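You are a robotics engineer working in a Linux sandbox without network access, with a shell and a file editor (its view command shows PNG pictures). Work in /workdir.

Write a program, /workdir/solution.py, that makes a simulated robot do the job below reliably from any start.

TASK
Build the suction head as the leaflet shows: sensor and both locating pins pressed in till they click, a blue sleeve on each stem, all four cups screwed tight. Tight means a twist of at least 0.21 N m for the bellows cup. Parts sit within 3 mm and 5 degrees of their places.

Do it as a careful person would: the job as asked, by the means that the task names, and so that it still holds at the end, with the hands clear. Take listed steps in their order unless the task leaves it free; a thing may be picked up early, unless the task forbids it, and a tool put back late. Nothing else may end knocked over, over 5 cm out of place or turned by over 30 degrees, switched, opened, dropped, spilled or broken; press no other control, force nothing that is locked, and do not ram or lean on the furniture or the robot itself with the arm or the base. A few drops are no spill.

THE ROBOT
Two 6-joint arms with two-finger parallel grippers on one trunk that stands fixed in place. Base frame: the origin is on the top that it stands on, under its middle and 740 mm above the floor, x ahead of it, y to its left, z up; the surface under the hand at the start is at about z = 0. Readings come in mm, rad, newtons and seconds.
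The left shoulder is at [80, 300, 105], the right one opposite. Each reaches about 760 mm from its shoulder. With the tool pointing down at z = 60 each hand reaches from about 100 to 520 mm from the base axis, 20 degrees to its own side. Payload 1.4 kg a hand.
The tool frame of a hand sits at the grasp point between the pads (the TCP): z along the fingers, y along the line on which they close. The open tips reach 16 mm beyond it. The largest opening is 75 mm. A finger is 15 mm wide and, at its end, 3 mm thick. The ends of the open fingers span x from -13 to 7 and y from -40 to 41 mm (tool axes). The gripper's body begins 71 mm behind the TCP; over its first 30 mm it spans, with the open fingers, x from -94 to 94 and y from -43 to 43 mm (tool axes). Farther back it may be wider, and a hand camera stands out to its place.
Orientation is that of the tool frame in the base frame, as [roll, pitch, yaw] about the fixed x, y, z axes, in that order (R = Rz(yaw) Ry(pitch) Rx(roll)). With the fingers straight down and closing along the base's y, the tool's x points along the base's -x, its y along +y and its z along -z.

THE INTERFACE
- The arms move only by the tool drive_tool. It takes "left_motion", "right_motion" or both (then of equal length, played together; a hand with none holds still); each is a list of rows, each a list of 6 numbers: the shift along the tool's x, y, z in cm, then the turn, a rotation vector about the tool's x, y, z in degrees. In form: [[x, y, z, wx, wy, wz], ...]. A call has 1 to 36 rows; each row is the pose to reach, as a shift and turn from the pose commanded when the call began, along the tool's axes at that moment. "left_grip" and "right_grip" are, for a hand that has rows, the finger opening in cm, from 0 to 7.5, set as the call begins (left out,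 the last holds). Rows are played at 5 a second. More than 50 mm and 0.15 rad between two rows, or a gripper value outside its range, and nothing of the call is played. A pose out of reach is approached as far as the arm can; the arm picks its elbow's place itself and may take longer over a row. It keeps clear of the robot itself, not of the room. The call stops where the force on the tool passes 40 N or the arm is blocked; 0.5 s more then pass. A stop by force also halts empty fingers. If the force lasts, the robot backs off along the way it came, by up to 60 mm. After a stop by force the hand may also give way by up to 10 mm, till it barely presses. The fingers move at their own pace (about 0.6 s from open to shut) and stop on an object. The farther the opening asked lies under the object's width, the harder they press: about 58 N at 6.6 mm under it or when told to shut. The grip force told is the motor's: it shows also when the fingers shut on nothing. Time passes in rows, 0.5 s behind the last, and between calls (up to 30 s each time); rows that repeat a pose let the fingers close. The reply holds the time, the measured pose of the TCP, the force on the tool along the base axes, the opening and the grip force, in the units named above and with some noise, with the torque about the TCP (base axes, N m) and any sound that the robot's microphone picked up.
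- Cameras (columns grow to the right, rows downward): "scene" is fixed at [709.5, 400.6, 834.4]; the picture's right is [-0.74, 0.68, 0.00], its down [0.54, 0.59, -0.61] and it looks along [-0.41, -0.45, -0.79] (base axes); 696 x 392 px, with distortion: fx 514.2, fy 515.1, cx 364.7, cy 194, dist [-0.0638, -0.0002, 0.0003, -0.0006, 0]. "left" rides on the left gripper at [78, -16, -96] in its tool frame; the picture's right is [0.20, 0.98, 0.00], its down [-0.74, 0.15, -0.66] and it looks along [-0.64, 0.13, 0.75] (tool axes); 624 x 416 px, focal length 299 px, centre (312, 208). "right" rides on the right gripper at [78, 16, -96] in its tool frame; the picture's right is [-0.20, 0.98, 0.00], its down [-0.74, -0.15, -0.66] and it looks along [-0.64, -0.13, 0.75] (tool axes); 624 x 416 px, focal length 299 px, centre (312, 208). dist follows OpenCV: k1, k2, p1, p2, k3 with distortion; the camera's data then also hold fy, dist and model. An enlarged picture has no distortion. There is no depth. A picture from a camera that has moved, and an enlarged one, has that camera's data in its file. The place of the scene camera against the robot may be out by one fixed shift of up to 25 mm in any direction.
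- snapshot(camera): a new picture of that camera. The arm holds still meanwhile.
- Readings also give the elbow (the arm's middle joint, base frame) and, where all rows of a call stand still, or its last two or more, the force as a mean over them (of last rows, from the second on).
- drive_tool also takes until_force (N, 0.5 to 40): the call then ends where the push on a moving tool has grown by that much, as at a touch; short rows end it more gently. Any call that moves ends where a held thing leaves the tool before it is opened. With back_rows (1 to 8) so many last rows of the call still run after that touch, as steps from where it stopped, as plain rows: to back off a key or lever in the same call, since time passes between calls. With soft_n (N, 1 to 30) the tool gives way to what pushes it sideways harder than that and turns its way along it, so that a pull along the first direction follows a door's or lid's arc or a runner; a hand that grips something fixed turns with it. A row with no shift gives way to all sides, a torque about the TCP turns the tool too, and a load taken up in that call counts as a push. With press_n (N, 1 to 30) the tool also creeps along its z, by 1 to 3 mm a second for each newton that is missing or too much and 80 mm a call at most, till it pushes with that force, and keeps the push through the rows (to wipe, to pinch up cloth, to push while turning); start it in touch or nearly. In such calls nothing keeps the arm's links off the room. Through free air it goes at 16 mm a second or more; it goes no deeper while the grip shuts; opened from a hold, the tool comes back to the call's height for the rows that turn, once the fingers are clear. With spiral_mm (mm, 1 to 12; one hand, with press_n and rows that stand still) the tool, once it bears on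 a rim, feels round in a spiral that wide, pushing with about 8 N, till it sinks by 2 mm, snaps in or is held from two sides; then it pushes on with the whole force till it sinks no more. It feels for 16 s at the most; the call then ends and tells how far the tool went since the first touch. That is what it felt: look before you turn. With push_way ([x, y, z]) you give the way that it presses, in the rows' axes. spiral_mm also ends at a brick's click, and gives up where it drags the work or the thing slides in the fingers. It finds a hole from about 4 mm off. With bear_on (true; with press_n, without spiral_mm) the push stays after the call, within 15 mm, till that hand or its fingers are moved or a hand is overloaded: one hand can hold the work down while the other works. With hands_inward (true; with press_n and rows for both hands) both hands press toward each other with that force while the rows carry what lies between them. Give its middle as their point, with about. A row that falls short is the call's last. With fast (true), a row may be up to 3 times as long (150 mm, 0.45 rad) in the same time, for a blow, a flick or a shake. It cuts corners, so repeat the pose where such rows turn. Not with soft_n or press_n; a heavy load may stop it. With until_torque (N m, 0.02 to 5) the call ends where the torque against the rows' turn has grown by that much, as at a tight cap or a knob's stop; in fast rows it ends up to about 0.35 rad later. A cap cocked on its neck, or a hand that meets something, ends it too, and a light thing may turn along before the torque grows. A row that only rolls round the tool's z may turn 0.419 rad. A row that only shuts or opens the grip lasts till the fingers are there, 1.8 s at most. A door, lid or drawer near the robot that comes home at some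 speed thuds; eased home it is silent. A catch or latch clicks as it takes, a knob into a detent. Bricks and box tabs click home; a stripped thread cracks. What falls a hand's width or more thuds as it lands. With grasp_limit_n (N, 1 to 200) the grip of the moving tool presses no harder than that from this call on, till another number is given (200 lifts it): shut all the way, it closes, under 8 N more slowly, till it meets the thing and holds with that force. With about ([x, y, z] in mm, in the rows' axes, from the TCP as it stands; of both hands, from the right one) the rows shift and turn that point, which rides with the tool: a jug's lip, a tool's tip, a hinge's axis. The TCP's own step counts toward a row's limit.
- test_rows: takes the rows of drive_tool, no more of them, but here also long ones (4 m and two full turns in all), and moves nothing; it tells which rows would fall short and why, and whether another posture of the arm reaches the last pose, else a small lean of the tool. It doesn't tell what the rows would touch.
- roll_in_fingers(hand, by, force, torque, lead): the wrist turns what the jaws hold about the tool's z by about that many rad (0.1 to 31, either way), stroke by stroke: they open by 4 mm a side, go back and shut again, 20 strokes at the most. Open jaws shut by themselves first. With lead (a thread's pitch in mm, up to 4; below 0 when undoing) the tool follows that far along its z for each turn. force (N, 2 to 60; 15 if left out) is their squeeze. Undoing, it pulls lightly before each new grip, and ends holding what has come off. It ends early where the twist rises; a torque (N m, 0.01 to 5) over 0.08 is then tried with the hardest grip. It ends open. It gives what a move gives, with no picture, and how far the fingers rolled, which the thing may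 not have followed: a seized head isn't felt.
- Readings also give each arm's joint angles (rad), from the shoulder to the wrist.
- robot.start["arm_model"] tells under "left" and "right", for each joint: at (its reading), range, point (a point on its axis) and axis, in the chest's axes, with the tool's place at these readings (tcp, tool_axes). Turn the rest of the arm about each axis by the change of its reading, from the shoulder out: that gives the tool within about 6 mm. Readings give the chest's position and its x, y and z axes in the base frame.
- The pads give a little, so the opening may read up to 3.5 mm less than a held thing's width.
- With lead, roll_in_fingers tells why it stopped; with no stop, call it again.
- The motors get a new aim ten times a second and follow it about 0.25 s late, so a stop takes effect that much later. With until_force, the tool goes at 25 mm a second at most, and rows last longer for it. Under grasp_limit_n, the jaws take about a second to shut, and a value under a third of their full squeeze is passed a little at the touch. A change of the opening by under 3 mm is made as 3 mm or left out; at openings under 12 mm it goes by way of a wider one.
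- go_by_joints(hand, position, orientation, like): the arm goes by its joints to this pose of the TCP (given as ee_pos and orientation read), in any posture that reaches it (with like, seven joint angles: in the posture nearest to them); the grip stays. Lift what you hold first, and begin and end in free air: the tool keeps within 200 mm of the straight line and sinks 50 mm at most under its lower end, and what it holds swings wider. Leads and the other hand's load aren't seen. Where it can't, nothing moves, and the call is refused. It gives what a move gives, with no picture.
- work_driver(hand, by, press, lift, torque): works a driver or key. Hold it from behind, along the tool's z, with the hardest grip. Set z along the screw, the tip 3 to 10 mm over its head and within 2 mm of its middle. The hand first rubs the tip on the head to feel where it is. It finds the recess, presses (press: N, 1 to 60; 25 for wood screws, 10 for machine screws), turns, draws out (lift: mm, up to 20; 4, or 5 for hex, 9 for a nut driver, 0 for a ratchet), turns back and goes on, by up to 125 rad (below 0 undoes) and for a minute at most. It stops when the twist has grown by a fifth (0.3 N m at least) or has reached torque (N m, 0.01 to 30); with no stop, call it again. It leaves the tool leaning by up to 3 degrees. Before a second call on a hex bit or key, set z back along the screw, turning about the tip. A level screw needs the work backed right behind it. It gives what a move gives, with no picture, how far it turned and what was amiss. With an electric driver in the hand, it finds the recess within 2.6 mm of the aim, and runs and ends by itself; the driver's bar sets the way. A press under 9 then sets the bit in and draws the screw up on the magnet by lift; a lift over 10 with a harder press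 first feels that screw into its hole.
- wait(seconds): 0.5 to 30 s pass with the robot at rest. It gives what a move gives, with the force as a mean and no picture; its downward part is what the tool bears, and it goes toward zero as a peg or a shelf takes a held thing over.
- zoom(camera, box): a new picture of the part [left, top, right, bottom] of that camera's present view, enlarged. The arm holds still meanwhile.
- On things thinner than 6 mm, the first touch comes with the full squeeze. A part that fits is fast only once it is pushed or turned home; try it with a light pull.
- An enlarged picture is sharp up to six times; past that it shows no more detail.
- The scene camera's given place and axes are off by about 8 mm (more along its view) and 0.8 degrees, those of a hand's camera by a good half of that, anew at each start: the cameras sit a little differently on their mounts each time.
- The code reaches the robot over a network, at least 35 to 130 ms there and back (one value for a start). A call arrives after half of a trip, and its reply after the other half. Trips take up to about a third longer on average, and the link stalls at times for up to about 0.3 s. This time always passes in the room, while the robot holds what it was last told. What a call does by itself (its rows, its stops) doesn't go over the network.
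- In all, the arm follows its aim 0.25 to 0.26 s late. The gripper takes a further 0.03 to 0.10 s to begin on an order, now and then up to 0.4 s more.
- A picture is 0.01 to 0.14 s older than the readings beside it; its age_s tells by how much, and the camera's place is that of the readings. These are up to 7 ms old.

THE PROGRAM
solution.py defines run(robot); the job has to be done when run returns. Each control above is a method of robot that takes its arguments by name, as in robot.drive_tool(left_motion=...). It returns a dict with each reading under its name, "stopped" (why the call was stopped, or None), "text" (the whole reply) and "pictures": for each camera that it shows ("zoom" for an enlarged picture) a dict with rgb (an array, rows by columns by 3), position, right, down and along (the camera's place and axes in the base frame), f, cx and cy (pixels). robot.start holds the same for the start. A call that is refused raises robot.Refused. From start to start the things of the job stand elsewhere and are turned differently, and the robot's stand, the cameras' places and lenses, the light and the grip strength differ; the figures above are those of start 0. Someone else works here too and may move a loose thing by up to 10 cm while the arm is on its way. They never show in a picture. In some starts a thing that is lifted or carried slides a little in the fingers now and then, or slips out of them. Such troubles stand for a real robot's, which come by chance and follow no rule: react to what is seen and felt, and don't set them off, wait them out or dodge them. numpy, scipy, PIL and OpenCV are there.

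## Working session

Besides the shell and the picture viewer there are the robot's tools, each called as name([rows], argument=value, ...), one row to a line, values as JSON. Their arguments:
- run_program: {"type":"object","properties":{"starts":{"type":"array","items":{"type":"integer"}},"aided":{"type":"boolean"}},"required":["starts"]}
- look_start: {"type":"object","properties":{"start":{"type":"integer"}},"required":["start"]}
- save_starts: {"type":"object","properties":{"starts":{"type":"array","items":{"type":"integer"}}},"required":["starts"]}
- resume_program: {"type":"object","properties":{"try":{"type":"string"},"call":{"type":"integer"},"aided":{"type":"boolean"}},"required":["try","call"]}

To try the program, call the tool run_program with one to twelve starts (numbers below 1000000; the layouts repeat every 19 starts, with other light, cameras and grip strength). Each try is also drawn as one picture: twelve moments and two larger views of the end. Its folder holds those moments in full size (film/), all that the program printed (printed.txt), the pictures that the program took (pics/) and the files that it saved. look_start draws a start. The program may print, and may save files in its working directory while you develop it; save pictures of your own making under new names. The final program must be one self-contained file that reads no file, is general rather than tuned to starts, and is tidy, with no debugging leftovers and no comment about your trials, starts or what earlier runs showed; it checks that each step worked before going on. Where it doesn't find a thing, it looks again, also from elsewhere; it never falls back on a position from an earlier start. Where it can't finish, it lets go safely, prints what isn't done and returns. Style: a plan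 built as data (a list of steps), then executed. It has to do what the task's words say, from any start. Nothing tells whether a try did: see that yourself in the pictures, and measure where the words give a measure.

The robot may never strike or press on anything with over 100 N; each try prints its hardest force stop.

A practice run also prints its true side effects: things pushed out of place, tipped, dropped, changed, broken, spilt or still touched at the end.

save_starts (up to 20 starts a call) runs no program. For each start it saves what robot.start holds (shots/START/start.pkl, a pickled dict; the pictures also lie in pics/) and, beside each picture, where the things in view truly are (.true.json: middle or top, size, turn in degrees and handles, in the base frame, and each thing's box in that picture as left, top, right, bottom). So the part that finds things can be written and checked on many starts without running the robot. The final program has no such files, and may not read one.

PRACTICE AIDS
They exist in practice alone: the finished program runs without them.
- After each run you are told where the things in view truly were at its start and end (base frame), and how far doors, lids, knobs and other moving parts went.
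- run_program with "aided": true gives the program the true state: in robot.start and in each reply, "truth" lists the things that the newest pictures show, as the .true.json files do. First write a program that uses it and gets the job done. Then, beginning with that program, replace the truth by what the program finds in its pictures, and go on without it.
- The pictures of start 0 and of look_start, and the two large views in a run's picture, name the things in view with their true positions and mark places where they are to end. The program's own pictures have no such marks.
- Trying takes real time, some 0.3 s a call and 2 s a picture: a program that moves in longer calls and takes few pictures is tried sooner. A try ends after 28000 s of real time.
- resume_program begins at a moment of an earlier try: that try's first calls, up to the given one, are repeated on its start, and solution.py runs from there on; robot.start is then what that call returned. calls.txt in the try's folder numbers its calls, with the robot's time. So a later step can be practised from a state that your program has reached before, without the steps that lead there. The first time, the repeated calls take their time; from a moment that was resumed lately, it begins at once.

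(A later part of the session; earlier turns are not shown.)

```bash
cd /workdir && cat src/a_base.py src/b_shapes.py src/c_things.py
```

```text
"""Builds the suction head: sensor, two locating pins, four sleeves, four cups.

Lengths are in mm and angles in rad. A pose is a 4 x 4 matrix. Every part is found with the
scene camera, measured with the hand camera before the grip and again in the fingers, and
lined up with the plate as the same camera sees it.
"""
import functools
import itertools
import re
from contextlib import suppress
from dataclasses import dataclass

import cv2
import numpy as np
from scipy.sparse.csgraph import dijkstra
from scipy.spatial.transform import Rotation

UP = np.array([0.0, 0.0, 1.0])
DEG = np.pi / 180


class Setback(Exception):
    """An attempt that did not work; it may be made again."""


class Stop(Setback):
    """A move that ended before its last row."""


# ---------------------------------------------------------------- poses

def turn(axis, angle):
    """Rotation matrix about the x, y or z axis."""
    c, s = np.cos(angle), np.sin(angle)
    return np.array({"x": [[1, 0, 0], [0, c, -s], [0, s, c]],
                     "y": [[c, 0, s], [0, 1, 0], [-s, 0, c]],
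                     "z": [[c, -s, 0], [s, c, 0], [0, 0, 1]]}[axis])


def pose(position=(0, 0, 0), axes=None):
    matrix = np.eye(4)
    matrix[:3, 3] = position
    if axes is not None:
        matrix[:3, :3] = axes
    return matrix


def small_pose(six):
    """Pose from a shift and a rotation vector."""
    return pose(six[:3], cv2.Rodrigues(np.array(six[3:], float))[0])


def six_of(matrix):
    return np.r_[matrix[:3, 3], Rotation.from_matrix(matrix[:3, :3]).as_rotvec()]


def inverse(matrix):
    return pose(-matrix[:3, :3].T @ matrix[:3, 3], matrix[:3, :3].T)


def apply(matrix, points):
    return np.asarray(points, float) @ matrix[:3, :3].T + matrix[:3, 3]


def shifted(matrix, offset):
    return pose(matrix[:3, 3] + offset, matrix[:3, :3])


def flat_pose(x, y, yaw=0.0, z=0.0):
    return pose((x, y, z), turn("z", yaw))


def bearing(vector):
    return np.arctan2(vector[1], vector[0])


def norm(vector):
    return np.linalg.norm(vector, axis=-1)


def unit(vector):
    return vector / np.maximum(norm(vector), 1e-9)[..., None]


def wrapped(angle):
    return (angle + np.pi) % (2 * np.pi) - np.pi


def jacobian(function, x, step=1e-4):
    value = function(x)
    return value, np.stack([(function(x + step * e) - value) / step for e in np.eye(len(x))], -1)


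# ---------------------------------------------------------------- shapes

def ring(radius, height, spacing, centre=(0, 0)):
    """Points and tangents of a level circle."""
    count = max(12, int(2 * np.pi * radius / spacing))
    angle = np.arange(count) * 2 * np.pi / count
    c, s = np.cos(angle), np.sin(angle)
    return (np.c_[centre[0] + radius * c, centre[1] + radius * s, np.full(count, height)],
            np.c_[-s, c, np.zeros(count)])


def line(start, end, spacing):
    """Points and tangents of a straight edge."""
    start, end = np.asarray(start, float), np.asarray(end, float)
    count = max(2, int(norm(end - start) / spacing))
    share = (np.arange(count)[:, None] + 0.5) / count
    return start + share * (end - start), np.tile(unit(end - start), (count, 1))


def joined(edges):
    return np.vstack([e[0] for e in edges]), np.vstack([e[1] for e in edges])


class Turned:
    """A turned part: its outline is (radius, height) pairs from the foot upward."""

    def __init__(self, outline, rings, flanks):
        self.outline = np.array(outline, float)
        self.rings, self.flanks = rings, flanks
        self.radius, self.height = self.outline.max(0)

    def edges(self, eye, spacing=1.5):
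        """The rims and flanks that show from the eye, in the part's own frame."""
        found = [ring(r, h, spacing) for r, h in self.rings]
        for index in self.flanks:
            (r0, h0), (r1, h1) = self.outline[index:index + 2]
            cosine = (r0 + (r1 - r0) / (h1 - h0) * (eye[2] - h0)) / max(norm(eye[:2]), 1e-6)
            for side in (-1, 1) if abs(cosine) < 1 else ():
                out = turn("z", bearing(eye) + side * np.arccos(cosine))[:, 0]
                found.append(line(out * r0 + UP * h0, out * r1 + UP * h1, spacing))
        points, tangents = joined(found)
        shown = ~self.hides(points, eye, -0.12)
        return points[shown], tangents[shown]

    def hides(self, points, eye, margin):
        """Which points the part, grown by the margin, covers as seen from the eye."""
        rays = unit(eye - points)
        middle = np.sum((UP * self.height / 2 - points) * rays, 1)
        span = np.hypot(self.radius, self.height / 2) + margin
        hidden = norm(points + middle[:, None] * rays - UP * self.height / 2) < span
        along = np.maximum(middle[hidden, None] + np.linspace(-span, span, 64), 0.6)
        walk = points[hidden, None] + along[..., None] * rays[hidden, None]
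        level = walk[..., 2]
        wall = np.interp(level, self.outline[:, 1], self.outline[:, 0]) + margin
        inside = (norm(walk[..., :2]) < wall) & (level > -margin) & (level < self.height + margin)
        hidden[hidden] = inside.any(1)
        return hidden

    def hull(self, low=0.0, high=99.0):
        """Points on the surface between two heights."""
        return np.vstack([ring(r, h, 3)[0] for r, h in self.outline if low <= h <= high])


class Slab:
    """A flat block with holes; its frame lies in the middle of its top."""

    def __init__(self, half_length, half_width, thickness, holes):
        self.half = np.array([half_length, half_width])
        self.thickness, self.holes = thickness, holes
        self.corners = np.array([(1, 1, 0), (-1, 1, 0), (-1, -1, 0), (1, -1, 0)]) * [*self.half, 0]

    def edges(self, eye, spacing=3.0):
        found = [ring(radius, 0, spacing / 2, centre) for centre, radius in self.holes]
        for start, end in zip(self.corners, np.roll(self.corners, -1, 0)):
            outside = (eye - start) @ unit(np.cross(end - start, UP))
            face = outside * self.thickness / eye[2]
            if face > 0:
                found.append(line(start - UP * self.thickness, end - UP * self.thickness, spacing))
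            if face <= 0 or face > 2.5:
                found.append(line(start, end, spacing))
        return joined(found)

    def hides(self, points, eye, margin):
        rays = eye - points
        low, high = np.r_[-self.half, -self.thickness] - margin, np.r_[self.half, 0] + margin
        with np.errstate(divide="ignore", invalid="ignore"):
            a, b = (low - points) / rays, (high - points) / rays
        return np.maximum(np.minimum(a, b).max(1), 0) < np.maximum(a, b).min(1)

    def hull(self):
        return np.vstack([self.corners, self.corners - UP * self.thickness])


class Group:
    """Shapes at fixed poses in one frame; they hide each other, as do the screens."""

    def __init__(self, members, screens=()):
        self.members, self.screens = list(members), list(screens)

    def edges(self, eye):
        found = []
        for index, (shape, place) in enumerate(self.members):
            points, tangents = shape.edges(apply(inverse(place), eye))
            points, tangents = apply(place, points), tangents @ place[:3, :3].T
            others = [m for k, m in enumerate(self.members) if k != index and isinstance(m[0], Turned)]
            for other, at in others + self.screens:
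                back = inverse(at)
                shown = ~other.hides(apply(back, points), apply(back, eye), 0.8)
                points, tangents = points[shown], tangents[shown]
            found.append((points, tangents))
        return joined(found)


# ---------------------------------------------------------------- the things of the job

SLEEVE = Turned([(10.5, 0), (10.5, 22)], rings=[(10.5, 0), (10.5, 22), (4.5, 22)], flanks=[0])
SENSOR = Turned([(8, 0), (9, 1), (9, 11.99), (12, 12), (12, 49.5), (10.6, 49.51), (10.6, 55), (9.5, 56)],
                rings=[(9, 1), (12, 12), (12, 49.5), (10.6, 55)], flanks=[1, 3])
PIN = Turned([(4.5, 0), (6, 2), (6, 11.99), (9, 12), (9, 42), (3, 58)],
             rings=[(6, 2), (9, 12), (3, 58)], flanks=[1, 3, 4])
CUP = Turned([(15.9, 0), (15.9, 14.2), (9, 14.21), (12.9, 17.9), (9, 22), (12.9, 26), (9, 30), (14.8, 36.6),
              (14.8, 37.4)], rings=[(15.9, 0), (15.9, 14.2), (12.9, 17.9), (12.9, 26), (14.8, 37.1)], flanks=[0])
STEM = Turned([(3.95, 0), (3.95, 29.4), (3.3, 30)], rings=[(3.95, 0), (3.3, 30)], flanks=[0])
PLATE_TOP = 58.0
STEM_PLACES = [(x, y) for x in (-68, 68) for y in (-36, 36)]
PIN_PLACES = [(0, -42), (0, 42)]
PLATE = Slab(92, 58, 15.3, [((0, 0), 9.3)] + [(seat, 6.3) for seat in PIN_PLACES])
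PLATE_BLOCK = Slab(91, 57, 19, [])
FLANGE = Turned([(50, 0), (50, 10), (36, 10.01), (36, 39)], rings=[], flanks=[])
FITTING = np.array([(x, y, z) for x in (90, 116) for y in (-8, 8) for z in (-16, 0)], float)
HOLDER_TOP, HOLDER_DEPTH = 20.0, 12.0
HOLDER = Slab(80, 28, 20, [((0, 0), 9.3), ((-55, 0), 6.3), ((55, 0), 6.3)])
BOARD = pose((0, -96.5, 0), turn("x", np.arctan2(265, 134.5)))
BOARD_HEIGHT = 297
DRAWINGS = [(-147, 198, 80, 34, 1.0), (-49, 198, 80, 34, 0.5), (49, 198, 80, 34, 0.5), (148, 198, 80, 34, 0.5),
            (-148, 42, 70, 30, 0.3), (-25, 55, 100, 40, 0.7), (121, 66, 126, 83, 1.0)]
LEAFLET_FACES = [((1, 0, 0), 210), ((-1, 0, 0), 210), ((0, -0.892, 0.452), 86), ((0, 0.976, 0.217), 94), (UP, 265)]
LEAFLET_CORNERS = np.array([(x, y, z) for x in (-210, 210) for y, z in ((-96.5, 0), (38, 265), (96.5, 0))])
MAST = np.array([(*point, 30) for point in np.linspace((0, 0, 70), (-148, 0, 555), 14)]
                + [(0, 0, 25, 48), (-150, 0, 605, 32), (-115, -48, 655, 38), (-115, 10, 655, 38)])


@dataclass(frozen=True)
class Kind:
    """A kind of part. It is held at the height hold, or up to spare higher by a hand that leans.

    Its foot meets its seat at the height mouth over the plate and ends at home.
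    """
    name: str
    count: int
    shape: Turned
    width: float
    hold: float
    spare: float
    mouth: float
    home: float

    def resting(self, spot, heading=0.0, tip=0.0):
        """The pose of such a part that rests with its middle over the spot, tipped toward the heading."""
        axes, (radii, heights) = turn("z", heading) @ turn("y", tip), self.shape.outline.T
        lowest = (heights * np.cos(tip) - radii * abs(np.sin(tip))).min()
        return pose(spot - axes[:, 2] * (1, 1, 0) * self.shape.height / 2 - UP * lowest, axes)


SENSORS = Kind("sensor", 1, SENSOR, width=24, hold=28, spare=14, mouth=0, home=-12)
PINS = Kind("locating pin", 2, PIN, width=18, hold=27, spare=11, mouth=0, home=-12)
SLEEVES = Kind("sleeve", 4, SLEEVE, width=21, hold=11, spare=4, mouth=30, home=0)
CUPS = Kind("cup", 4, CUP, width=31, hold=8, spare=4, mouth=30, home=22)
HOLDER_SLOTS = [(PINS, -55), (SENSORS, 0), (PINS, 55)]


class Fingers:
    """The two fingers at an opening, in the tool's frame."""

    TIP = 16.0

    def __init__(self, opening):
        self.opening = opening

    def corner(self, side, x, outward, z):
        return np.array([x, side * (self.opening / 2 + outward), z])

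    def edges(self, eye):
        outer = [(7, 2.5, 14), (7, 7.0, -12.1), (7, 18.4, -40)]
        inner = [(7, 2.5, 14), (7, 0, 16), (-4.8, 0, 16), (-16.8, 0, 2.6), (-43.2, 0, -35)]
        return joined([line(self.corner(side, *a), self.corner(side, *b), 1.5)
                       for side in (-1, 1) for path in (outer, inner) for a, b in zip(path, path[1:])])

    def hulls(self):
        """Convex pieces that cover the fingers and the body behind them."""
        tip = [(7, 0, 16), (7, 3, 16), (-5, 0, 16), (-5, 3, 16)]
        waist = [(7, 0, -12), (7, 7, -12), (-28, 0, -12), (-28, 7, -12)]
        root = [(x, outward, z) for x in (8, -60) for outward in (0, 25) for z in (-50, -64)]
        body = [(x, y, z) for x in (10, -94) for y in (-65, 65) for z in (-54, -75)]
        return [np.array([self.corner(side, *p) for p in piece])
                for side in (-1, 1) for piece in (tip + waist, waist + root)] + [np.array(body, float)]
```

```bash
cd /workdir && cat src/d_vision.py src/e_reach.py
```

```text
# ---------------------------------------------------------------- pictures

def picture_from(robot, camera, box=None):
    if box is None:
        return robot.snapshot(camera=camera)["pictures"][camera]
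    return robot.zoom(camera=camera, box=box)["pictures"]["zoom"]


class View:
    """One picture with its camera's data. Points are in the camera's frame unless named as room points."""

    def __init__(self, picture):
        self.rgb = np.ascontiguousarray(picture["rgb"][..., :3])
        self.f, self.centre = picture["f"], np.array([picture["cx"], picture["cy"]]) - 0.5
        if picture.get("dist") is not None:
            lens = np.array([[self.f, 0, self.centre[0]],
                             [0, picture.get("fy", self.f), self.centre[1]], [0, 0, 1]])
            ideal = np.array([[self.f, 0, self.centre[0]], [0, self.f, self.centre[1]], [0, 0, 1]])
            self.rgb = cv2.undistort(self.rgb, lens, np.array(picture["dist"], float), None, ideal)
        u, _, v = np.linalg.svd(np.array([picture["right"], picture["down"], picture["along"]]).T)
        self.told = self.camera = pose(picture["position"], u @ v)
        self.size = np.array(self.rgb.shape[1::-1])
        self.smooth = cv2.GaussianBlur(self.rgb.astype(np.float32), (0, 0), 0.9)
        self.slopes = None
        self.blocked = np.zeros(self.rgb.shape[:2], np.uint8)

    def ratio(self, upper, lower):
        """The logarithm of one colour channel over another."""
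        return np.log((self.smooth[..., upper] + 8) / (self.smooth[..., lower] + 8))

    def orange(self):
        return np.clip((self.ratio(0, 2) - 0.35) / 0.5, 0, 1)

    def coarse(self, feature, shrink):
        """A smaller view that shows a feature, 0 to 1, in place of the colours."""
        size = tuple(int(v) for v in self.size // shrink)
        crop = (slice(size[1] * shrink), slice(size[0] * shrink))
        grey = cv2.resize(np.float32(feature[crop]) * 40, size, interpolation=cv2.INTER_AREA)
        cx, cy = (self.centre + 0.5) / shrink
        right, down, along, position = self.told[:3].T
        view = View(dict(rgb=np.dstack([grey] * 3), f=self.f / shrink, cx=cx, cy=cy,
                         right=right, down=down, along=along, position=position))
        view.blocked = cv2.dilate(cv2.resize(self.blocked[crop], size), np.ones((3, 3), np.uint8))
        return view

    def pixels(self, points):
        return points[..., :2] / np.maximum(points[..., 2:], 1.0) * self.f + self.centre

    def local(self, room_points):
        return apply(inverse(self.camera), room_points)

    def sample(self, image, pixels):
        table = np.ascontiguousarray(pixels, np.float32).reshape(len(pixels), -1, 2)
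        found = np.concatenate([cv2.remap(image, table[k:k + 30000], None, cv2.INTER_LINEAR,
                                          borderMode=cv2.BORDER_REPLICATE) for k in range(0, len(table), 30000)])
        return found.reshape(pixels.shape[:-1] + image.shape[2:])

    def read(self, feature, room_points):
        """The feature at the room points; 0 where they are out of view."""
        seen = self.local(room_points)
        pixels = self.pixels(seen)
        inside = ((pixels > 1) & (pixels < self.size - 2)).all(-1) & (seen[..., 2] > 40)
        return self.sample(np.float32(feature), pixels) * inside

    def is_open(self, pixels):
        """Which pixels lie in the picture and not on the robot."""
        inside = ((pixels > 3) & (pixels < self.size - 4)).all(-1)
        cell = np.clip(pixels, 0, self.size - 1).astype(int)
        return inside & (self.blocked[cell[..., 1], cell[..., 0]] == 0)

    def covered_by(self, room_points, grow=0.0):
        """Which pixels the hull of the points covers, grown by some pixels."""
        seen, mask = self.local(room_points), np.zeros_like(self.blocked)
        if seen[:, 2].max() > 1:
            corners = cv2.convexHull(np.clip(self.pixels(seen) * 16, -2e5, 2e5).astype(np.int32))
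            cv2.fillConvexPoly(mask, corners, 1, shift=4)
            cv2.polylines(mask, [corners], True, 1, max(1, int(2 * grow)), shift=4)
        return mask

    def block(self, room_points, grow=2.0):
        self.blocked |= self.covered_by(room_points, grow)

    def box_round(self, room_points, margin=12):
        """The box of the picture that shows these points."""
        pixels = self.pixels(self.local(room_points))
        half = self.size * np.clip(((np.ptp(pixels, axis=0) / 2 + margin) / self.size).max(), 0.1, 0.5)
        middle = np.clip((pixels.min(0) + pixels.max(0)) / 2, half, self.size - half)
        return [int(v) for v in (*(middle - half), *(middle + half))]

    def block_balls(self, balls, grow):
        for centre, radius in zip(self.local(balls[:, :3]), balls[:, 3] + grow):
            pixel = self.pixels(centre)
            if centre[2] > radius and np.abs(pixel).max() < 3000:
                cv2.circle(self.blocked, (int(pixel[0]), int(pixel[1])), int(self.f * radius / centre[2]), 1, -1)

    def outline(self, place, points, tangents):
        """Pixels and normals of a shape's edges, and which of them can be seen."""
        seen = apply(place, points)
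        pixels = self.pixels(seen)
        along = unit(self.pixels(apply(place, points + 0.1 * tangents)) - pixels)
        return pixels, np.c_[-along[:, 1], along[:, 0]], self.is_open(pixels) & (seen[:, 2] > 15)

    def edge_score(self, pixels, normals):
        """How plainly the picture shows edges with these normals at these pixels, 0 to 1."""
        if self.slopes is None:
            soft = cv2.GaussianBlur(self.smooth, (0, 0), 0.9)
            du, dv = (cv2.Sobel(soft, cv2.CV_32F, *order) / 8 for order in ((1, 0), (0, 1)))
            self.slopes = np.dstack([(du * du).sum(2), (du * dv).sum(2), (dv * dv).sum(2)])
        uu, uv, vv = np.moveaxis(self.sample(self.slopes, pixels), -1, 0)
        a, b = normals.T
        across = np.sqrt(np.maximum(a * a * uu + 2 * a * b * uv + b * b * vv, 0))
        along = np.sqrt(np.maximum(uu + vv - across ** 2, 0))
        return np.maximum(across - 1.5 * along, 0) / (across + 2.5)

    def nearest_edges(self, pixels, normals, reach):
        """Offsets along the normals to the colour edges within reach, and their strengths."""
        steps = np.arange(-reach - 1, reach + 1.01, 0.5)
        across = pixels[:, None] + steps[:, None] * normals[:, None]
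        sideways = np.c_[normals[:, 1], -normals[:, 0]][:, None]
        colour = sum(self.sample(self.smooth, across + k * sideways) for k in (-1.2, 0, 1.2)) / 3
        slope, steps = norm(colour[:, 2:] - colour[:, :-2]), steps[1:-1]
        peak = np.zeros(slope.shape, bool)
        peak[:, 1:-1] = (slope[:, 1:-1] >= slope[:, 2:]) & (slope[:, 1:-1] > slope[:, :-2])
        merit = peak * np.sqrt(slope) * np.exp(-0.5 * (steps / (0.7 * reach)) ** 2)
        best, row = np.clip(merit.argmax(1), 1, len(steps) - 2), np.arange(len(pixels))
        before, top, after = slope[row, best - 1], slope[row, best], slope[row, best + 1]
        fine = np.clip(0.25 * (before - after) / np.minimum(before - 2 * top + after, -1e-6), -0.5, 0.5)
        return steps[best] + fine, top * peak[row, best]


@dataclass
class Fit:
    """A shape's place, how many of its edge points the pictures show, and how many of these lie on an edge."""
    x: np.ndarray
    place: np.ndarray
    shown: int
    count: int

    @property
    def share(self):
        return self.count / max(self.shown, 1)


def fit_edges(views, shape, place_of, x, prior, spread, reaches=(5, 3, 2, 1.5), shows=None):
    """Moves a shape until its edges lie on those of the pictures, all taken from one place.

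    place_of(x) is the shape's pose in the camera's frame; x is expected at prior +- spread.
    """
    x, stiffness = np.array(x, float), np.diag(1 / np.square(spread))
    for reach in reaches:
        place = place_of(x)
        points, tangents = shape.edges(inverse(place)[:3, 3])
        if shows is not None:
            shown = shows(apply(place, points))
            points, tangents = points[shown], tangents[shown]
        rows, gaps, strengths = [np.zeros((0, len(x)))], [[]], [[]]
        for view in views:
            pixels, normals, shown = view.outline(place, points, tangents)
            if shown.any():
                gap, strength = view.nearest_edges(pixels[shown], normals[shown], reach)
                slope = jacobian(lambda y: view.pixels(apply(place_of(y), points[shown])), x)[1]
                rows.append(np.einsum("ni,nik->nk", normals[shown], slope))
                gaps.append(gap)
                strengths.append(strength)
        rows, gaps, strengths = np.vstack(rows), np.concatenate(gaps), np.concatenate(strengths)
        trust = strengths ** 2 / (strengths ** 2 + 3.0 ** 2)
        step = np.zeros(len(x))
        for scale in (1.0, 0.6, 0.4, 0.3, 0.3):
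            weight = trust / (1 + ((gaps - rows @ step) / (scale * reach)) ** 2) ** 2 / 0.6 ** 2
            information = rows.T @ (weight[:, None] * rows)
            step = np.linalg.solve(information + stiffness, rows.T @ (weight * gaps) + stiffness @ (prior - x))
        x += step
    met = (np.abs(gaps - rows @ step) < 0.8) & (strengths > 1.5)
    return Fit(x, place_of(x), len(met), int(met.sum()))


def grid(*spans):
    """All combinations of steps; a span is (half range, step), or 0 for none."""
    steps = [np.arange(-int(s[0] / s[1]), int(s[0] / s[1]) + 1) * s[1] if s else [0.0] for s in spans]
    return np.stack(np.meshgrid(*steps), -1).reshape(-1, len(spans))


def find_edges(views, shape, place_of, prior, spread, trials, reaches=(4, 3, 2, 1.5), shows=None, keep=3):
    """Like fit_edges, but begins at the most promising of many trial offsets from the prior."""
    view, prior, place = views[0], np.array(prior, float), place_of(np.array(prior, float))
    points, tangents = shape.edges(inverse(place)[:3, 3])
    _, normals, shown = view.outline(place, points, tangents)
    if shows is not None:
        shown &= shows(apply(place, points))
    chosen = np.flatnonzero(shown)[::1 + shown.sum() // 250]
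    starts = [prior]
    if len(chosen) > 10:
        pixels, slope = jacobian(lambda x: view.pixels(apply(place_of(x), points[chosen])), prior)
        moved = pixels + np.einsum("nik,tk->tni", slope, trials)
        score = view.edge_score(moved, normals[chosen]).mean(1)
        score -= 0.003 * np.sum((trials / spread) ** 2, 1)
        starts = []
        while len(starts) < keep and score.max() > -1:
            best = score.argmax()
            starts.append(prior + trials[best])
            score[np.abs(moved[:, ::8] - moved[best, ::8]).max((1, 2)) < 4] = -9
    fits = [fit_edges(views, shape, place_of, x, prior, spread, reaches, shows) for x in starts]
    return max(fits, key=lambda f: f.share - 0.003 * np.sum(((f.x - prior) / spread) ** 2))


# ---------------------------------------------------------------- the arms' geometry
# A posture is six angles: swing, shoulder, elbow, wrist pitch, wrist tilt, roll.

BASES = {"left": np.array([60.0, 300.0, 105.0]), "right": np.array([60.0, -300.0, 105.0])}
SHOULDER_OUT, UPPER_ARM, FOREARM, WRIST_DROP = 20.0, 264.0, np.array([245.0, 0, 60.0]), 74.0
WRIST_TO_TCP = np.array([44.0, 0, 166.3])
LOWEST = np.array([-2.5, -0.45, 0.75, -1.536, -1.5, -2.059])
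HIGHEST = np.array([2.5, 2.059, 3.054, 1.536, 1.5, 2.059])
LEVERS = np.array([380.0, 380, 330, 240, 170, 110])
DOWN = np.diag([-1.0, 1, -1])


def turns(axis, angles):
    return Rotation.from_euler(axis, np.reshape(angles, (-1, 1))).as_matrix()


def links(hand, postures):
    """Points of the arm from the shoulder out, the wrist's axes and the tool's pose for each posture."""
    q = np.atleast_2d(postures)
    swing = turns("z", q[:, 0])
    shoulder = BASES[hand] + swing[:, :, 0] * SHOULDER_OUT
    elbow = shoulder + (swing @ turns("y", q[:, 1]))[:, :, 2] * UPPER_ARM
    forearm_axes = swing @ turns("y", q[:, 1] + q[:, 2] - np.pi / 2)
    crook, knuckle = elbow + forearm_axes[:, :, 2] * FOREARM[2], elbow + forearm_axes @ FOREARM
    wrist_axes = swing @ turns("y", q[:, 1:4].sum(1) - np.pi)
    wrist = knuckle - wrist_axes[:, :, 2] * WRIST_DROP
    tool = np.tile(np.eye(4), (len(q), 1, 1))
    tool[:, :3, :3] = wrist_axes @ turns("x", q[:, 4]) @ turns("z", q[:, 5]) @ DOWN
    tool[:, :3, 3] = wrist + tool[:, :3, :3] @ WRIST_TO_TCP
    return shoulder, elbow, crook, knuckle, wrist, wrist_axes, tool


def tool_of(hand, posture):
    return links(hand, posture)[-1][0]


def posture_of(hand, tool):
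    """The posture that puts the tool there, or None; joint ends are not looked at."""
    wrist = tool[:3, 3] - tool[:3, :3] @ WRIST_TO_TCP - BASES[hand]
    swing = bearing(wrist)
    rest = turn("z", -swing) @ tool[:3, :3] @ DOWN
    pitch = np.arctan2(rest[0, 2], rest[2, 2])
    out = norm(wrist[:2]) - SHOULDER_OUT + WRIST_DROP * np.sin(pitch)
    high = wrist[2] + WRIST_DROP * np.cos(pitch)
    span = np.hypot(out, high)
    cosine = (UPPER_ARM ** 2 + span ** 2 - FOREARM @ FOREARM) / (2 * UPPER_ARM * span)
    if abs(cosine) >= 1:
        return None
    shoulder = np.arctan2(out, high) - np.arccos(cosine)
    elbow = (np.arctan2(out - UPPER_ARM * np.sin(shoulder), high - UPPER_ARM * np.cos(shoulder))
             + np.arctan2(FOREARM[2], FOREARM[0]) - shoulder)
    return np.array([swing, shoulder, elbow, pitch + np.pi - shoulder - elbow,
                     -np.arcsin(rest[1, 2]), np.arctan2(rest[1, 0], rest[1, 1])])


def leeway(posture):
    """How far the posture is from the joints' ends; a nearly straight elbow counts as an end."""
    return min((posture - LOWEST).min(), (HIGHEST - posture).min())


def hand_axes(heading, lean=0.0):
    """Tool axes with the camera looking along the heading and the fingers leaning that way."""
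    return turn("z", heading) @ turn("y", -lean) @ DOWN


def hand_balls(hand, opening):
    """Balls (x, y, z, radius) that fill the gripper and its camera, in the tool's frame."""
    balls = []
    for z, back, thick in [(14.5, -4, 3), (8, -10, 4), (1, -17, 5.5), (-7, -28, 6.5), (-16, -42, 9),
                           (-27, -60, 13), (-40, -86, 19), (-54, -84, 25)]:
        for x in np.linspace(back, 7 - thick / 2, 2 + int(-back / (thick + 3))):
            balls += [(x, side * (opening + thick) / 2, z, thick / 2) for side in (-1, 1)]
    wide = max(opening / 2 + 25, 43) - 16
    balls += [(x, y, -76, 19) for x in (-79, -55, -31, -7) for y in np.linspace(-wide, wide, 4)]
    balls += [(-44, 0, z, 35) for z in (-110, -140)] + [(-82, 0, -105, 18)]
    camera = np.array([85, 17 if hand == "right" else -17, -104])
    balls += [(*(camera + k * (np.array([-15, 0, -125]) - camera)), 9) for k in (0.25, 0.5, 0.75)]
    return np.array(balls + [(*camera, 19)], float)


def arm_balls(hand, postures, carried):
    """Centres and radii of balls that fill the arm; those carried by the tool come first."""
    shoulder, elbow, crook, knuckle, wrist, wrist_axes, tool = links(hand, postures)
    moved = np.einsum("nij,kj->nki", tool[:, :3, :3], carried[:, :3]) + tool[:, None, :3, 3]
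    rest = [(wrist, 40), (wrist + 62 * wrist_axes[:, :, 0], 38)]
    rest += [(elbow, 48)] + [(crook + k * (knuckle - crook), 48) for k in np.linspace(0, 1, 7)]
    rest += [(shoulder + k * (elbow - shoulder), 42) for k in (-0.3, 0, 0.2, 0.4, 0.6, 0.8)]
    centres = np.concatenate([moved, np.stack([c for c, _ in rest], 1)], 1)
    return centres, np.r_[carried[:, 3], [r for _, r in rest]]


class Obstacles:
    """What an arm has to keep off: convex blocks, upright posts and balls."""

    def __init__(self):
        self.blocks, self.posts, self.balls = [], [], np.zeros((0, 4))

    def add_block(self, place, faces):
        """Faces are (outward normal, distance from the origin) in the block's own frame."""
        normals = np.array([n for n, _ in faces], float) @ place[:3, :3].T
        self.blocks.append((normals, np.array([d for _, d in faces]) + normals @ place[:3, 3]))

    def add_box(self, place, half_x, half_y, depth=99.0):
        """The place is that of the middle of its top."""
        self.add_block(place, [((1, 0, 0), half_x), ((-1, 0, 0), half_x), ((0, 1, 0), half_y),
                               ((0, -1, 0), half_y), (UP, 0), (-UP, depth)])

    def add_post(self, position, radius, top):
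        self.posts.append((position[0], position[1], radius, top))

    def distance(self, points, reach=150.0):
        """The distance of each point from the nearest obstacle, up to the reach."""
        flat = points.reshape(-1, 3)
        least = np.full(len(flat), reach)
        low, high = flat.min(0) - reach, flat.max(0) + reach
        for normals, offsets in self.blocks:
            least = np.minimum(least, (flat @ normals.T - offsets).max(1))
        for x, y, radius, top in self.posts:
            if low[0] < x < high[0] and low[1] < y < high[1] and low[2] < top:
                aside, above = np.hypot(flat[:, 0] - x, flat[:, 1] - y) - radius, flat[:, 2] - top
                least = np.minimum(least, np.where((aside > 0) & (above > 0), np.hypot(aside, above),
                                                   np.maximum(aside, above)))
        for ball in self.balls[((self.balls[:, :3] > low) & (self.balls[:, :3] < high)).all(1)]:
            least = np.minimum(least, norm(flat - ball[:3]) - ball[3])
        return least.reshape(points.shape[:-1])

    def clearance(self, arm, postures, carried, floor=0.0):
        """The least gap of the arm in each posture to the obstacles, the floor and itself.

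        The fingertips may come close to the table itself.
        """
        centres, radii = arm.fill(postures, carried)
        moving, upper_arm = centres[:, :-6], centres[:, None, -6:]
        above = moving[..., 2] - floor + 12 * (radii[:-6] < 3.5) * (floor == 0)
        gaps = np.minimum(self.distance(moving, 100.0), above) - radii[:-6]
        bulky = np.flatnonzero(carried[:, 3] > 9)
        own = norm(centres[:, bulky, None] - upper_arm) - radii[bulky, None] - radii[-1]
        return np.minimum(gaps.min(1), own.min((1, 2)))


def travel(a, b):
    """About how far the hand goes between two postures."""
    return norm((np.asarray(a) - b) * LEVERS)


def between(a, b, step):
    return np.linspace(a, b, 2 + int(travel(a, b) / step))


def find_way(clearance, start, goal, wanted=22.0):
    """Postures that lead from start to goal with a gap that grows to the wanted one, or None."""
    ends = np.minimum(clearance(np.array([start, goal])), wanted) - 1.5

    def is_free(postures):
        needed = np.minimum(ends[0] + 0.1 * travel(postures, start), ends[1] + 0.1 * travel(postures, goal))
        return clearance(postures) >= np.minimum(needed, wanted)

    if is_free(between(start, goal, 10)).all():
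        return [start, goal]
    random = np.random.default_rng(0)
    for spread in (40, 80, 140, 220):
        share = np.clip(random.uniform(-0.3, 1.3, (300, 1)), 0, 1)
        scatter = random.normal(size=(300, 6)) * random.uniform(0.3, 1, (300, 1)) * [0.6, 1, 1, 0.7, 0.15, 0.5]
        nodes = np.clip(start + share * (goal - start) + scatter * spread / LEVERS, LOWEST + 0.06, HIGHEST - 0.06)
        nodes = np.vstack([start, goal, nodes[is_free(nodes)][:70]])
        cost, known = travel(nodes[:, None], nodes[None]) + 25.0, set()
        for _ in range(250):
            before = dijkstra(cost, indices=1, return_predecessors=True)[1]
            if before[0] < 0:
                break
            route = [0]
            while route[-1] != 1:
                route.append(before[route[-1]])
            for a, b in zip(route, route[1:]):
                if (a, b) not in known and not is_free(between(nodes[a], nodes[b], 10)).all():
                    cost[a, b] = cost[b, a] = np.inf
                    break
                known.add((a, b))
            else:
                return list(nodes[route])
    return None
```

```bash
cd /workdir && cat src/g_arm.py; cat dv3.py; cat dv4.py; cat ed.py
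```

```text
# ---------------------------------------------------------------- one arm

FRICTION = np.array([3.0, 10.5, 9.5, 6.0, 5.0, 6.5]) / 1000
STIFFNESS = np.array([80.0, 80.0, 80.0, 10.0, 10.0, 10.0])
OPEN = 75.0
# What calibration finds: the joints' offsets, the tool's residual pose, and how the whole arm is
# shifted and turned about the place that its TCP has in the reference posture.
REFERENCE = np.array([0, 0.44, 1.35, 1.35, 0, 0])
FAULTS_EXPECTED = np.array([[0, 0.019, 0, 0, 0, 0], [0, 0, -3, 0, -0.007, 0], [0, 0, 1, -0.002, -0.02, 0]])
FAULTS_SPREAD = np.array([[0.007, 0.008, 0.01, 0.045, 0.04, 0.04], [0.6, 0.6, 1.2, 0.004, 0.004, 0.004],
                          [1.5, 1.5, 1.5, 0.005, 0.006, 0.006]])


def frames_for(hand, faults):
    """The poses that go before and behind the arm's ideal one to give the tool's true pose."""
    end = small_pose(faults[1])
    ideal, faulty = tool_of(hand, REFERENCE), tool_of(hand, REFERENCE + faults[0]) @ end
    return pose(ideal[:3, 3]) @ small_pose(faults[2]) @ pose(-faulty[:3, 3]), end


def way_up(height, aside):
    """A shift to this height, which goes all the way aside in its first 12 mm."""
    return UP * height + np.multiply(aside, min(height / 12, 1))


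class Arm:
    """An arm with soft joints. Its postures and poses are true ones: readings plus calibration."""

    def __init__(self, robot, hand):
        self.robot, self.hand = robot, hand
        self.forget_calibration()
        self.heard = ""
        self.take_readings(robot.start)
        self.aim, self.opening = self.read, OPEN
        self.told_mount = inverse(tool_of(hand, self.read)) @ View(robot.start["pictures"][hand]).told
        self.mount, self.mount_fits = self.told_mount, []
        self.held = self.grip = self.taken_with = None

    def forget_calibration(self):
        self.faults, self.sightings = FAULTS_EXPECTED, []
        self.stand, self.end = frames_for(self.hand, self.faults)

    def take_readings(self, reply):
        axes = Rotation.from_euler("xyz", reply[self.hand + "_orientation"]).as_matrix()
        self.read = posture_of(self.hand, pose(reply[self.hand + "_ee_pos"], axes))
        self.width = reply[self.hand + "_width"]
        self.force = np.array(reply[self.hand + "_contact_force"])
        self.torque = np.array(reply[self.hand + "_wrist_torque"])
        self.heard += reply["text"].partition("heard")[2].split("\n")[0]

    @property
    def posture(self):
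        return self.read + self.faults[0]

    @property
    def tool(self):
        return self.tool_in(self.posture)

    def tool_in(self, posture):
        return self.stand @ tool_of(self.hand, posture) @ self.end

    def posture_for(self, tool, tipping=0.0):
        """The posture for the tool's pose, tipped outward by up to so much if need be; or None."""
        axis = unit(np.cross(tool[:3, 3] - BASES[self.hand], UP))
        for angle in np.arange(0, tipping + 1e-6, 2 * DEG):
            tipped = pose(tool[:3, 3], cv2.Rodrigues(axis * angle)[0] @ tool[:3, :3])
            posture = posture_of(self.hand, inverse(self.stand) @ tipped @ inverse(self.end))
            if posture is not None and leeway(posture - self.faults[0]) > 0.03:
                return posture
        return None

    def reach(self, tool):
        """The posture for a pose that has to be reached."""
        posture = self.posture_for(tool)
        if posture is None:
            raise Setback("a pose is out of reach")
        return posture

    def column(self, tool, heights, straight=0.0, aside=(0, 0, 0)):
        """Postures with the tool raised by these heights, unturned up to straight; or None."""
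        postures = []
        for height in heights:
            tipping = 0.5 * DEG * max(height - straight, 0)
            postures.append(self.posture_for(shifted(tool, way_up(height, aside)), tipping))
            if postures[-1] is None:
                return None
        return postures

    def carried(self, opening, kind=None, grip=None):
        """Balls that fill the hand and what it holds."""
        balls = hand_balls(self.hand, opening)
        if kind is not None:
            radius = kind.shape.radius
            axis = np.linspace(0.7 * radius, kind.shape.height - 0.7 * radius, 4)[:, None] * UP
            balls = np.vstack([balls, np.c_[apply(grip, axis), np.full(4, radius)]])
        return np.c_[apply(self.end, balls[:, :3]), balls[:, 3]]

    def fill(self, postures, carried):
        """Centres and radii of the balls that fill the arm in each posture."""
        centres, radii = arm_balls(self.hand, postures, carried)
        return apply(self.stand, centres), radii

    def balls(self, posture=None):
        """Balls that fill the whole arm in a posture, or as it stands."""
        centres, radii = self.fill(self.posture if posture is None else posture, self.carried(self.width))
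        return np.vstack([np.c_[centres[0], radii], [(*BASES[self.hand][:2], 30, 50)]])

    # -- moving

    def rows_to(self, aims):
        back = inverse(tool_of(self.hand, self.aim))
        return [(six_of(back @ tool_of(self.hand, aim)) / np.repeat([10, DEG], 3)).round(4).tolist() for aim in aims]

    def is_let_through(self, path):
        """Whether the robot, which keeps clear of its own body, would let the arm follow the postures."""
        lead_in = np.linspace(self.posture, path[0], 9)[1:]
        text = self.robot.test_rows(**{self.hand + "_motion": self.rows_to([*lead_in, *path] - self.faults[0])})["text"]
        short = re.findall(r"\d+", text.partition("fall short:")[2].partition("(")[0])
        return all(int(row) <= len(lead_in) for row in short)

    def drive(self, aims, opening=None, **options):
        """Commands the joints through these readings, one row each."""
        while len(aims):
            rows = list(itertools.takewhile(lambda row: norm(row[3:]) < 160, self.rows_to(aims[:36])))
            order = {self.hand + "_motion": rows}
            if opening is not None:
                self.opening, order[self.hand + "_grip"], opening = opening, float(opening) / 10, None
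            reply = self.robot.drive_tool(**order, **options)
            self.take_readings(reply)
            self.aim, aims = aims[len(rows) - 1], aims[len(rows):]
            if reply["stopped"]:
                self.aim = self.read + self.lead_for((0, 0, 0), -self.force, -self.torque)
                raise Stop(f"the {self.hand} arm stopped: {reply['stopped']}")

    def follow(self, path, step=24.0, opening=None, push=None, **options):
        """Leads the joints along the postures, each ahead by its friction.

        A push is a further lead of the joints, built up on the way; with one, the hand may be held back.
        """
        start = before = turning = self.posture
        slack = np.clip(self.aim - self.read, -FRICTION, FRICTION)
        lead, aims, way = self.aim - self.read - slack, [], np.sign(slack)
        for goal in path:
            count = int(max(travel(before, goal) / step, np.abs(goal - before).sum() / 0.13)) + 1
            for posture in np.linspace(before, goal, count + 1)[1:]:
                moving = np.abs(posture - before) > 2e-5
                turning = np.where(moving & (np.sign(posture - before) != way), before, turning)
                way = np.where(moving, np.sign(posture - before), way)
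                slack = np.clip(slack + 60 * (posture - before), -FRICTION, FRICTION)
                aims.append(posture - self.faults[0] + slack)
                before = posture
        aims = np.array(aims) + np.linspace(lead, np.zeros(6) if push is None else push, len(aims) + 1)[1:]
        aims = np.clip(aims, LOWEST + [0, 0, -0.05, 0.004, 0.004, 0.004], HIGHEST - 0.004)
        self.drive(self.in_rows(aims) + [aims[-1]], opening, **options)
        if push is None and norm(self.force) > 12 and norm((self.tool - self.tool_in(path[-1]))[:3, 3]) > 8:
            raise Stop(f"something holds the {self.hand} hand back")
        if push is None:
            sliding = ((self.posture - turning) * way > 1e-3) & ((self.posture != start) | (turning != start))
            self.aim = self.read + np.where(sliding, way * FRICTION, np.clip(self.aim - self.read, -FRICTION, FRICTION))

    def in_rows(self, aims, step=45.0):
        """The aims, with more between them where one row would be too long."""
        rows = [self.aim]
        for aim in aims:
            change = six_of(inverse(tool_of(self.hand, rows[-1])) @ tool_of(self.hand, aim))
            count = int(max(norm(change[:3]) / step, norm(change[3:]) / 0.14)) + 1
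            rows += list(np.linspace(rows[-1], aim, count + 1)[1:])
        return rows[1:]

    def relax(self):
        """Stops bearing on anything."""
        self.follow([self.posture])

    def set_fingers(self, opening):
        self.drive([self.aim] * 3, opening)
        if opening:
            self.aim = self.read + np.clip(self.aim - self.read, -FRICTION, FRICTION)

    @property
    def is_empty(self):
        return self.opening > 0 or self.width < 5

    def holds(self, kind):
        """Whether the fingers are shut on something as wide as a part of this kind."""
        return self.opening == 0 and abs(self.width + 1.4 - kind.width) < 2.2

    def lead_for(self, point, force=(0, 0, 0), torque=(0, 0, 0)):
        """How far the joints have to be led to bear on a point of the tool with a force and a torque."""
        tool = self.tool

        def motion(posture):
            moved = self.tool_in(posture)
            return np.r_[apply(moved, point) / 1000, six_of(moved @ inverse(tool))[3:]]

        return np.r_[force, torque] @ jacobian(motion, self.posture)[1] / STIFFNESS

    def ease_onto(self, tool):
        """Comes down to the pose so that every joint arrives as it moves when the tool goes on down."""
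        ends = self.column(tool, (0, 6))
        if ends is None:
            raise Setback("a pose is out of reach")
        goal, way = ends[0], ends[0] - ends[1]
        lead_in = np.where(way >= 0, 1, -1) * np.maximum(np.abs(way), 2.5 / LEVERS)
        self.follow([goal - lead_in, goal - 0.5 * lead_in], step=5)
        self.follow([goal], step=3)

    # -- looking

    def look(self, box=None):
        """The hand camera's picture, or an enlargement of a box of it."""
        view = View(picture_from(self.robot, self.hand, box))
        if box is None and len(self.mount_fits) < 3 and self.width > OPEN - 1:
            self.find_mount(view)
        view.camera = self.tool @ self.mount
        for hull in Fingers(self.width).hulls():
            view.block(apply(self.tool, hull), view.f / 150)
        return view

    def find_mount(self, view):
        """Finds how the camera sits on the hand from where it shows the open fingers."""
        fit = find_edges([view], Fingers(OPEN), lambda x: inverse(self.told_mount @ small_pose(x)), np.zeros(6),
                         np.array([3, 3, 5, 0.006, 0.006, 0.006]), grid((9, 1), (9, 1), (12, 4), 0, 0, 0))
        if fit.share > 0.7:
            self.mount_fits.append(fit.x)
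            self.mount = self.told_mount @ small_pose(np.median(self.mount_fits, 0))

    def calibrate(self, plate, spread):
        """Fits the arm's faults and the plate's place to all sightings of the plate; returns that place."""
        def misfit(x):
            stand, end = frames_for(self.hand, x[:18].reshape(3, 6))
            cameras = stand @ links(self.hand, reads + x[:6])[-1] @ end @ self.mount
            errors = inverse(plate @ flat_pose(*x[18:])) @ cameras @ seen
            gaps = np.c_[errors[:, :3, 3] / 0.6, Rotation.from_matrix(errors[:, :3, :3]).as_rotvec() / 0.004]
            return np.r_[(gaps * trust).ravel(),
                         (x - np.r_[FAULTS_EXPECTED.ravel(), 0, 0, 0]) / np.r_[FAULTS_SPREAD.ravel(), spread]]

        reads, seen = (np.array(column) for column in zip(*self.sightings))
        x, trust = np.r_[self.faults.ravel(), 0, 0, 0], np.ones((len(reads), 1))
        for _ in range(6):
            gaps, slope = jacobian(misfit, x, 1e-6)
            x = x - np.linalg.lstsq(slope, gaps, rcond=None)[0]
            left = misfit(x)[:-len(x)].reshape(-1, 6) / trust
            trust = (1 + np.mean(left ** 2, 1, keepdims=True) / 4) ** -0.4
        self.faults = x[:18].reshape(3, 6)
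        self.stand, self.end = frames_for(self.hand, self.faults)
        DUMP['sightings', self.hand] = (list(self.sightings), self.mount, plate @ flat_pose(*x[18:]))  #DEV
        return plate @ flat_pose(*x[18:])
QUIET[0]=True
KINDS=DROPKINDS
_drive=Arm.drive;ST={}
def drive(self,aims,opening=None,**o):
    if 'rng' not in ST:
        ST['rng']=np.random.default_rng(int(abs(self.robot.start['pictures']['scene']['position'][0])*100)+SEED);ST['todo']=list(KINDS);ST['part']=None
    r=ST['rng']
    if self.held is not None and self.held is not ST['part']:
        ST['part']=self.held;ST['left']=None
        if self.held.kind.name in ST['todo']:
            ST['todo'].remove(self.held.kind.name);ST['left']=r.uniform(25,70) if r.uniform()<.6 else r.uniform(70,260)
    if self.held is not None and ST.get('left') is not None and opening is None:
        P=np.array([tool_of(self.hand,a)[:3,3] for a in [self.aim]+list(aims)]);d=np.cumsum(norm(np.diff(P,axis=0)))
        near=len(aims)<6 and self.tool[2,3]>75 and ST['left']<1e9 and ST.get('moved',0)>100
        if d[-1]>ST['left'] or near:
            k=min(int(np.searchsorted(d,ST['left'])),len(aims)-1);ST['left']=None;ST['moved']=0
            _drive(self,list(aims[:k+1]));_drive(self,[aims[k]]*3,self.width+8);_drive(self,[aims[k]]*4,0)
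            log('! DROP',self.held.kind.name,(self.tool@self.grip)[:3,3].round(),self.width,self.heard)
            raise Stop('dropped')
        ST['left']-=d[-1];ST['moved']=ST.get('moved',0)+d[-1]
    return _drive(self,aims,opening,**o)
Arm.drive=drive
run=spied(run)
DROPKINDS=["sensor","locating pin"];SEED=1
del PLAN[4:]
def sub(p,*pairs):
    p='/workdir/src/'+p;s=open(p).read()
    for a,b in zip(pairs[::2],pairs[1::2]):
        assert s.count(a)==1,(p,s.count(a),a)
        s=s.replace(a,b)
    open(p,'w').write(s)
```

```bash
cd /workdir && grep -n "recognised\|DROP\|SETBACK\|set down" runs/034_start2/log.txt | cut -c1-200 | head -30; cat show.py; cat replay.py
```

```text
27:[47] ! DROP sensor [ 525. -264.   83.] 0.00 
28:[47] SETBACK sensor (0, 0) dropped
37:[63] recognised sensor [ 527. -256.   20.] [ 527. -277.   21.] [(0.38, 56, 245, 90), (0.38, 53, 293, 90), (0.37, 60, 41, 90)] #22
38:[64] recognised sensor [ 533. -280.   20.] [ 552. -294.   17.] [(0.64, 111, 136, 90), (0.63, 113, 315, 90), (0.54, 97, 315, 90)] #23
39:[65] recognised sensor [ 509. -274.   20.] [ 522. -284.   19.] [(0.45, 74, 53, 90), (0.44, 75, 138, 90), (0.42, 70, 118, 90)] #24
103:[132] recognised sensor [ 361. -197.   58.] [ 338. -198.   57.] [(0.57, 99, 190, 90), (0.51, 93, 10, 90), (0.43, 75, 190, 90)] #54
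104:[133] recognised sensor [ 337. -200.   58.] [ 330. -199.   58.] [(0.55, 101, 10, 90), (0.51, 89, 191, 90), (0.4, 72, 343, 90)] #55
105:[134] recognised sensor [ 313. -203.   58.] [ 330. -199.   58.] [(0.58, 107, 10, 90), (0.57, 104, 10, 90), (0.51, 89, 190, 90)] #56
108:[137] SETBACK sensor (0, 0) the sensor is not home on its seat
116:[152] ! set down [129.08  86.76   0.  ] heading 80 tip -90
124:[172] SETBACK sensor (0, 0) something holds the right hand back
130:[186] SETBACK sensor (0, 0) something holds the right hand back
136:[200] SETBACK sensor (0, 0) something holds the right hand back
142:[214] SETBACK sensor (0, 0) something holds the right hand back
148:[228] SETBACK sensor (0, 0) something holds the right hand back
154:[242] SETBACK sensor (0, 0) something holds the right hand back
160:[256] SETBACK sensor (0, 0) something holds the right hand back
166:[270] SETBACK sensor (0, 0) something holds the right hand back
import sys,cv2,numpy as np
# show.py RUN n1 n2 ... -> v/a.png (each overlay scaled to width W)
run=sys.argv[1];W=1100;ims=[]
for n in sys.argv[2:]:
    im=cv2.imread(f'/workdir/runs/{run}/f{int(n):03}.jpg');s=W/1872;im=cv2.resize(im,None,fx=s,fy=s,interpolation=cv2.INTER_AREA)
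    c=np.zeros((im.shape[0],W,3),np.uint8);c[:,:im.shape[1]]=im[:,:W];cv2.putText(c,n,(5,20),0,.7,(255,0,255),2);ims.append(c)
cv2.imwrite('/workdir/v/a.png',np.vstack(ims))
import pickle,sys,os,types,numpy as np
class Halt(BaseException): pass
def replay(run,upto):
    """state of the run's own program just before call upto+1; returns (namespace, job, records)"""
    st,rec=pickle.load(open(f'/workdir/runs/{run}/rec.pkl','rb'));G={'__name__':'sol'}
    exec(open(f'/workdir/runs/{run}/solution.py').read().split('\nimport time,pickle')[0],G);G['log']=lambda *a,**k:None;G['DUMP']={}
    box={}
    class R:
        start=st;n=0
        class Refused(Exception):pass
        def __getattr__(s,name):
            def f(**k):
                if s.n>=upto: raise Halt
                assert rec[s.n][0]==name,(s.n,name,rec[s.n][0]);s.n+=1;return rec[s.n-1][2]
            return f
    J=G['Job'];i=J.__init__
    def init(s,r): box['job']=s;i(s,r)
    J.__init__=init
    try:G['run'](R())
    except Halt:pass
    np.set_printoptions(precision=2,suppress=True,linewidth=200)
    return G,box['job'],rec
```

```bash
cd /workdir && grep -n "DROP\|SETBACK\|set down\|^\[[0-9]*\] sensor\|^\[[0-9]*\] locating\|other grasp" runs/034_start5/log.txt | cut -c1-200 | head -40
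```

```text
13:[22] sensor right [ 583. -321.    8.] lean 28 tip 0 slant 0 heading -38 cost 6.62
21:[38] ! DROP sensor [ 470. -210.  117.] 0.00 
22:[38] SETBACK sensor (0, 0) dropped
50:[84] SETBACK sensor (0, 0) no sensor is to be found within reach
52:[87] sensor right [ 525. -191.   -1.] lean -54 tip -90 slant 0 heading 437 cost 51.65
58:[99] ! set down [184.05  31.15   0.  ] heading 69 tip -90
62:[111] sensor right [184.  31.   0.] lean -54 tip -90 slant 0 heading 429 cost 50.56
72:[131] ! set down [184.05  31.15   0.  ] heading 69 tip -90
76:[141] sensor right [184.  31.   0.] lean -54 tip -90 slant 0 heading 429 cost 50.56
82:[153] ! set down [184.05  31.15   0.  ] heading 69 tip -90
86:[163] sensor right [184.  31.   0.] lean -54 tip -90 slant 0 heading 429 cost 50.56
92:[175] ! set down [184.05  31.15   0.  ] heading 69 tip -90
95:[184] SETBACK sensor (0, 0) the sensor cannot be held so as to fit it
97:[187] sensor right [184.  31.   0.] lean -54 tip -90 slant 0 heading 429 cost 50.56
103:[199] ! set down [184.05  31.15   0.  ] heading 69 tip -90
107:[209] sensor right [184.  31.   0.] lean -54 tip -90 slant 0 heading 429 cost 50.56
115:[225] ! set down [184.05  31.15   0.  ] heading 69 tip -90
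119:[235] sensor right [184.  31.   0.] lean -54 tip -90 slant 0 heading 429 cost 50.56
125:[247] ! set down [184.05  31.15   0.  ] heading 69 tip -90
129:[257] sensor right [184.  31.   0.] lean -54 tip -90 slant 0 heading 429 cost 50.56
139:[277] ! set down [184.05  31.15   0.  ] heading 69 tip -90
142:[286] SETBACK sensor (0, 0) the sensor cannot be held so as to fit it
144:[289] sensor right [184.  31.   0.] lean -54 tip -90 slant 0 heading 429 cost 50.56
152:[305] ! set down [184.05  31.15   0.  ] heading 69 tip -90
156:[315] sensor right [184.  31.   0.] lean -54 tip -90 slant 0 heading 429 cost 50.56
162:[327] ! set down [184.05  31.15   0.  ] heading 69 tip -90
166:[337] sensor right [184.  31.   0.] lean -54 tip -90 slant 0 heading 429 cost 50.56
174:[353] ! set down [184.05  31.15   0.  ] heading 69 tip -90
178:[363] sensor right [184.  31.   0.] lean -54 tip -90 slant 0 heading 429 cost 50.56
184:[375] ! set down [184.05  31.15   0.  ] heading 81 tip -90
187:[384] SETBACK sensor (0, 0) the sensor cannot be held so as to fit it
189:[387] sensor right [184.  31.   0.] lean -42 tip -90 slant 0 heading 441 cost 14.96
220:[431] locating pin right [ 553. -275.    8.] lean -14 tip 0 slant 0 heading -117 cost 5.54
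231:[449] ! DROP locating pin [ 555. -274.   46.] 0.00 : snap
232:[449] SETBACK locating pin (0, -42) dropped
237:[457] locating pin right [ 553. -273.    9.] lean -14 tip 0 slant 0 heading -117 cost 5.61
268:[493] locating pin right [ 611. -366.   10.] lean 36 tip 0 slant 0 heading -7 cost 8.94
```

```bash
cd /workdir && python show.py 034_start2 23 54 56 && sed -n 108,130p runs/034_start2/log.txt | cut -c1-200
```

```text
[137] SETBACK sensor (0, 0) the sensor is not home on its seat
[140] leaflet 0.51 [494.  24.] -51.00
[140] sensor right [ 340. -198.   56.] lean -54 tip -90 slant 0 heading 369 cost 54.74
[143]   part sensor [ 339.95 -198.43   55.74] 1.57 [-1.    0.6  -0.28  0.  ] 0.62 191 #58
[149]   part sensor [ 338.95 -197.83   57.72] 1.57 [ 0.09 -0.73 -0.54 -0.  ] 0.60 192 #59
[149]   poised [-0.91  0.4  -1.65]
[150]   down [ 0.09 -0.14  1.57] [ 0.  -0.1  1.2]
[151]   closed 22.30 [ 0.6 -0.1  1.1]
[152] ! set down [129.08  86.76   0.  ] heading 80 tip -90
[155]   grip [-0.23 -0.34  0.05] [-0.19  0.25] 0.63 137 | [-0.24 -0.34 -0.03] [-0.27  0.25] 0.64 #60
[158]   lowered 0.50 2.50 [-1.41 -2.61 -0.82] [-10.18 -56.38] [0.9 0.1 4.9] 
[162] leaflet 0.59 [490.  20.] -48.00
[162] sensor right [129.  87.   0.] lean -42 tip -90 slant 0 heading 440 cost 11.92
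[165]   part sensor [129.08  86.76   0.  ] 1.57 [-0.11 -1.61 -0.57 -0.  ] 0.64 197 #61
[171]   part sensor [128.96  85.14  -0.57] 1.57 [-0.63 -0.83  0.03  0.  ] 0.60 184 #62
[171]   poised [ 0.78  0.47 -2.04]
[172] SETBACK sensor (0, 0) something holds the right hand back
[175] leaflet 0.58 [490.  20.] -48.00
[175] sensor right [128.  84.   0.] lean -42 tip -90 slant 0 heading 440 cost 19.91
[179]   part sensor [128.33  84.31   0.03] 1.57 [ 0.22  0.57 -0.98 -0.  ] 0.65 198 #63
[185]   part sensor [128.55  84.88  -0.98] 1.57 [-0.02 -0.1  -0.01  0.  ] 0.63 195 #64
[185]   poised [1.26 0.52 0.31]
[186] SETBACK sensor (0, 0) something holds the right hand back
```

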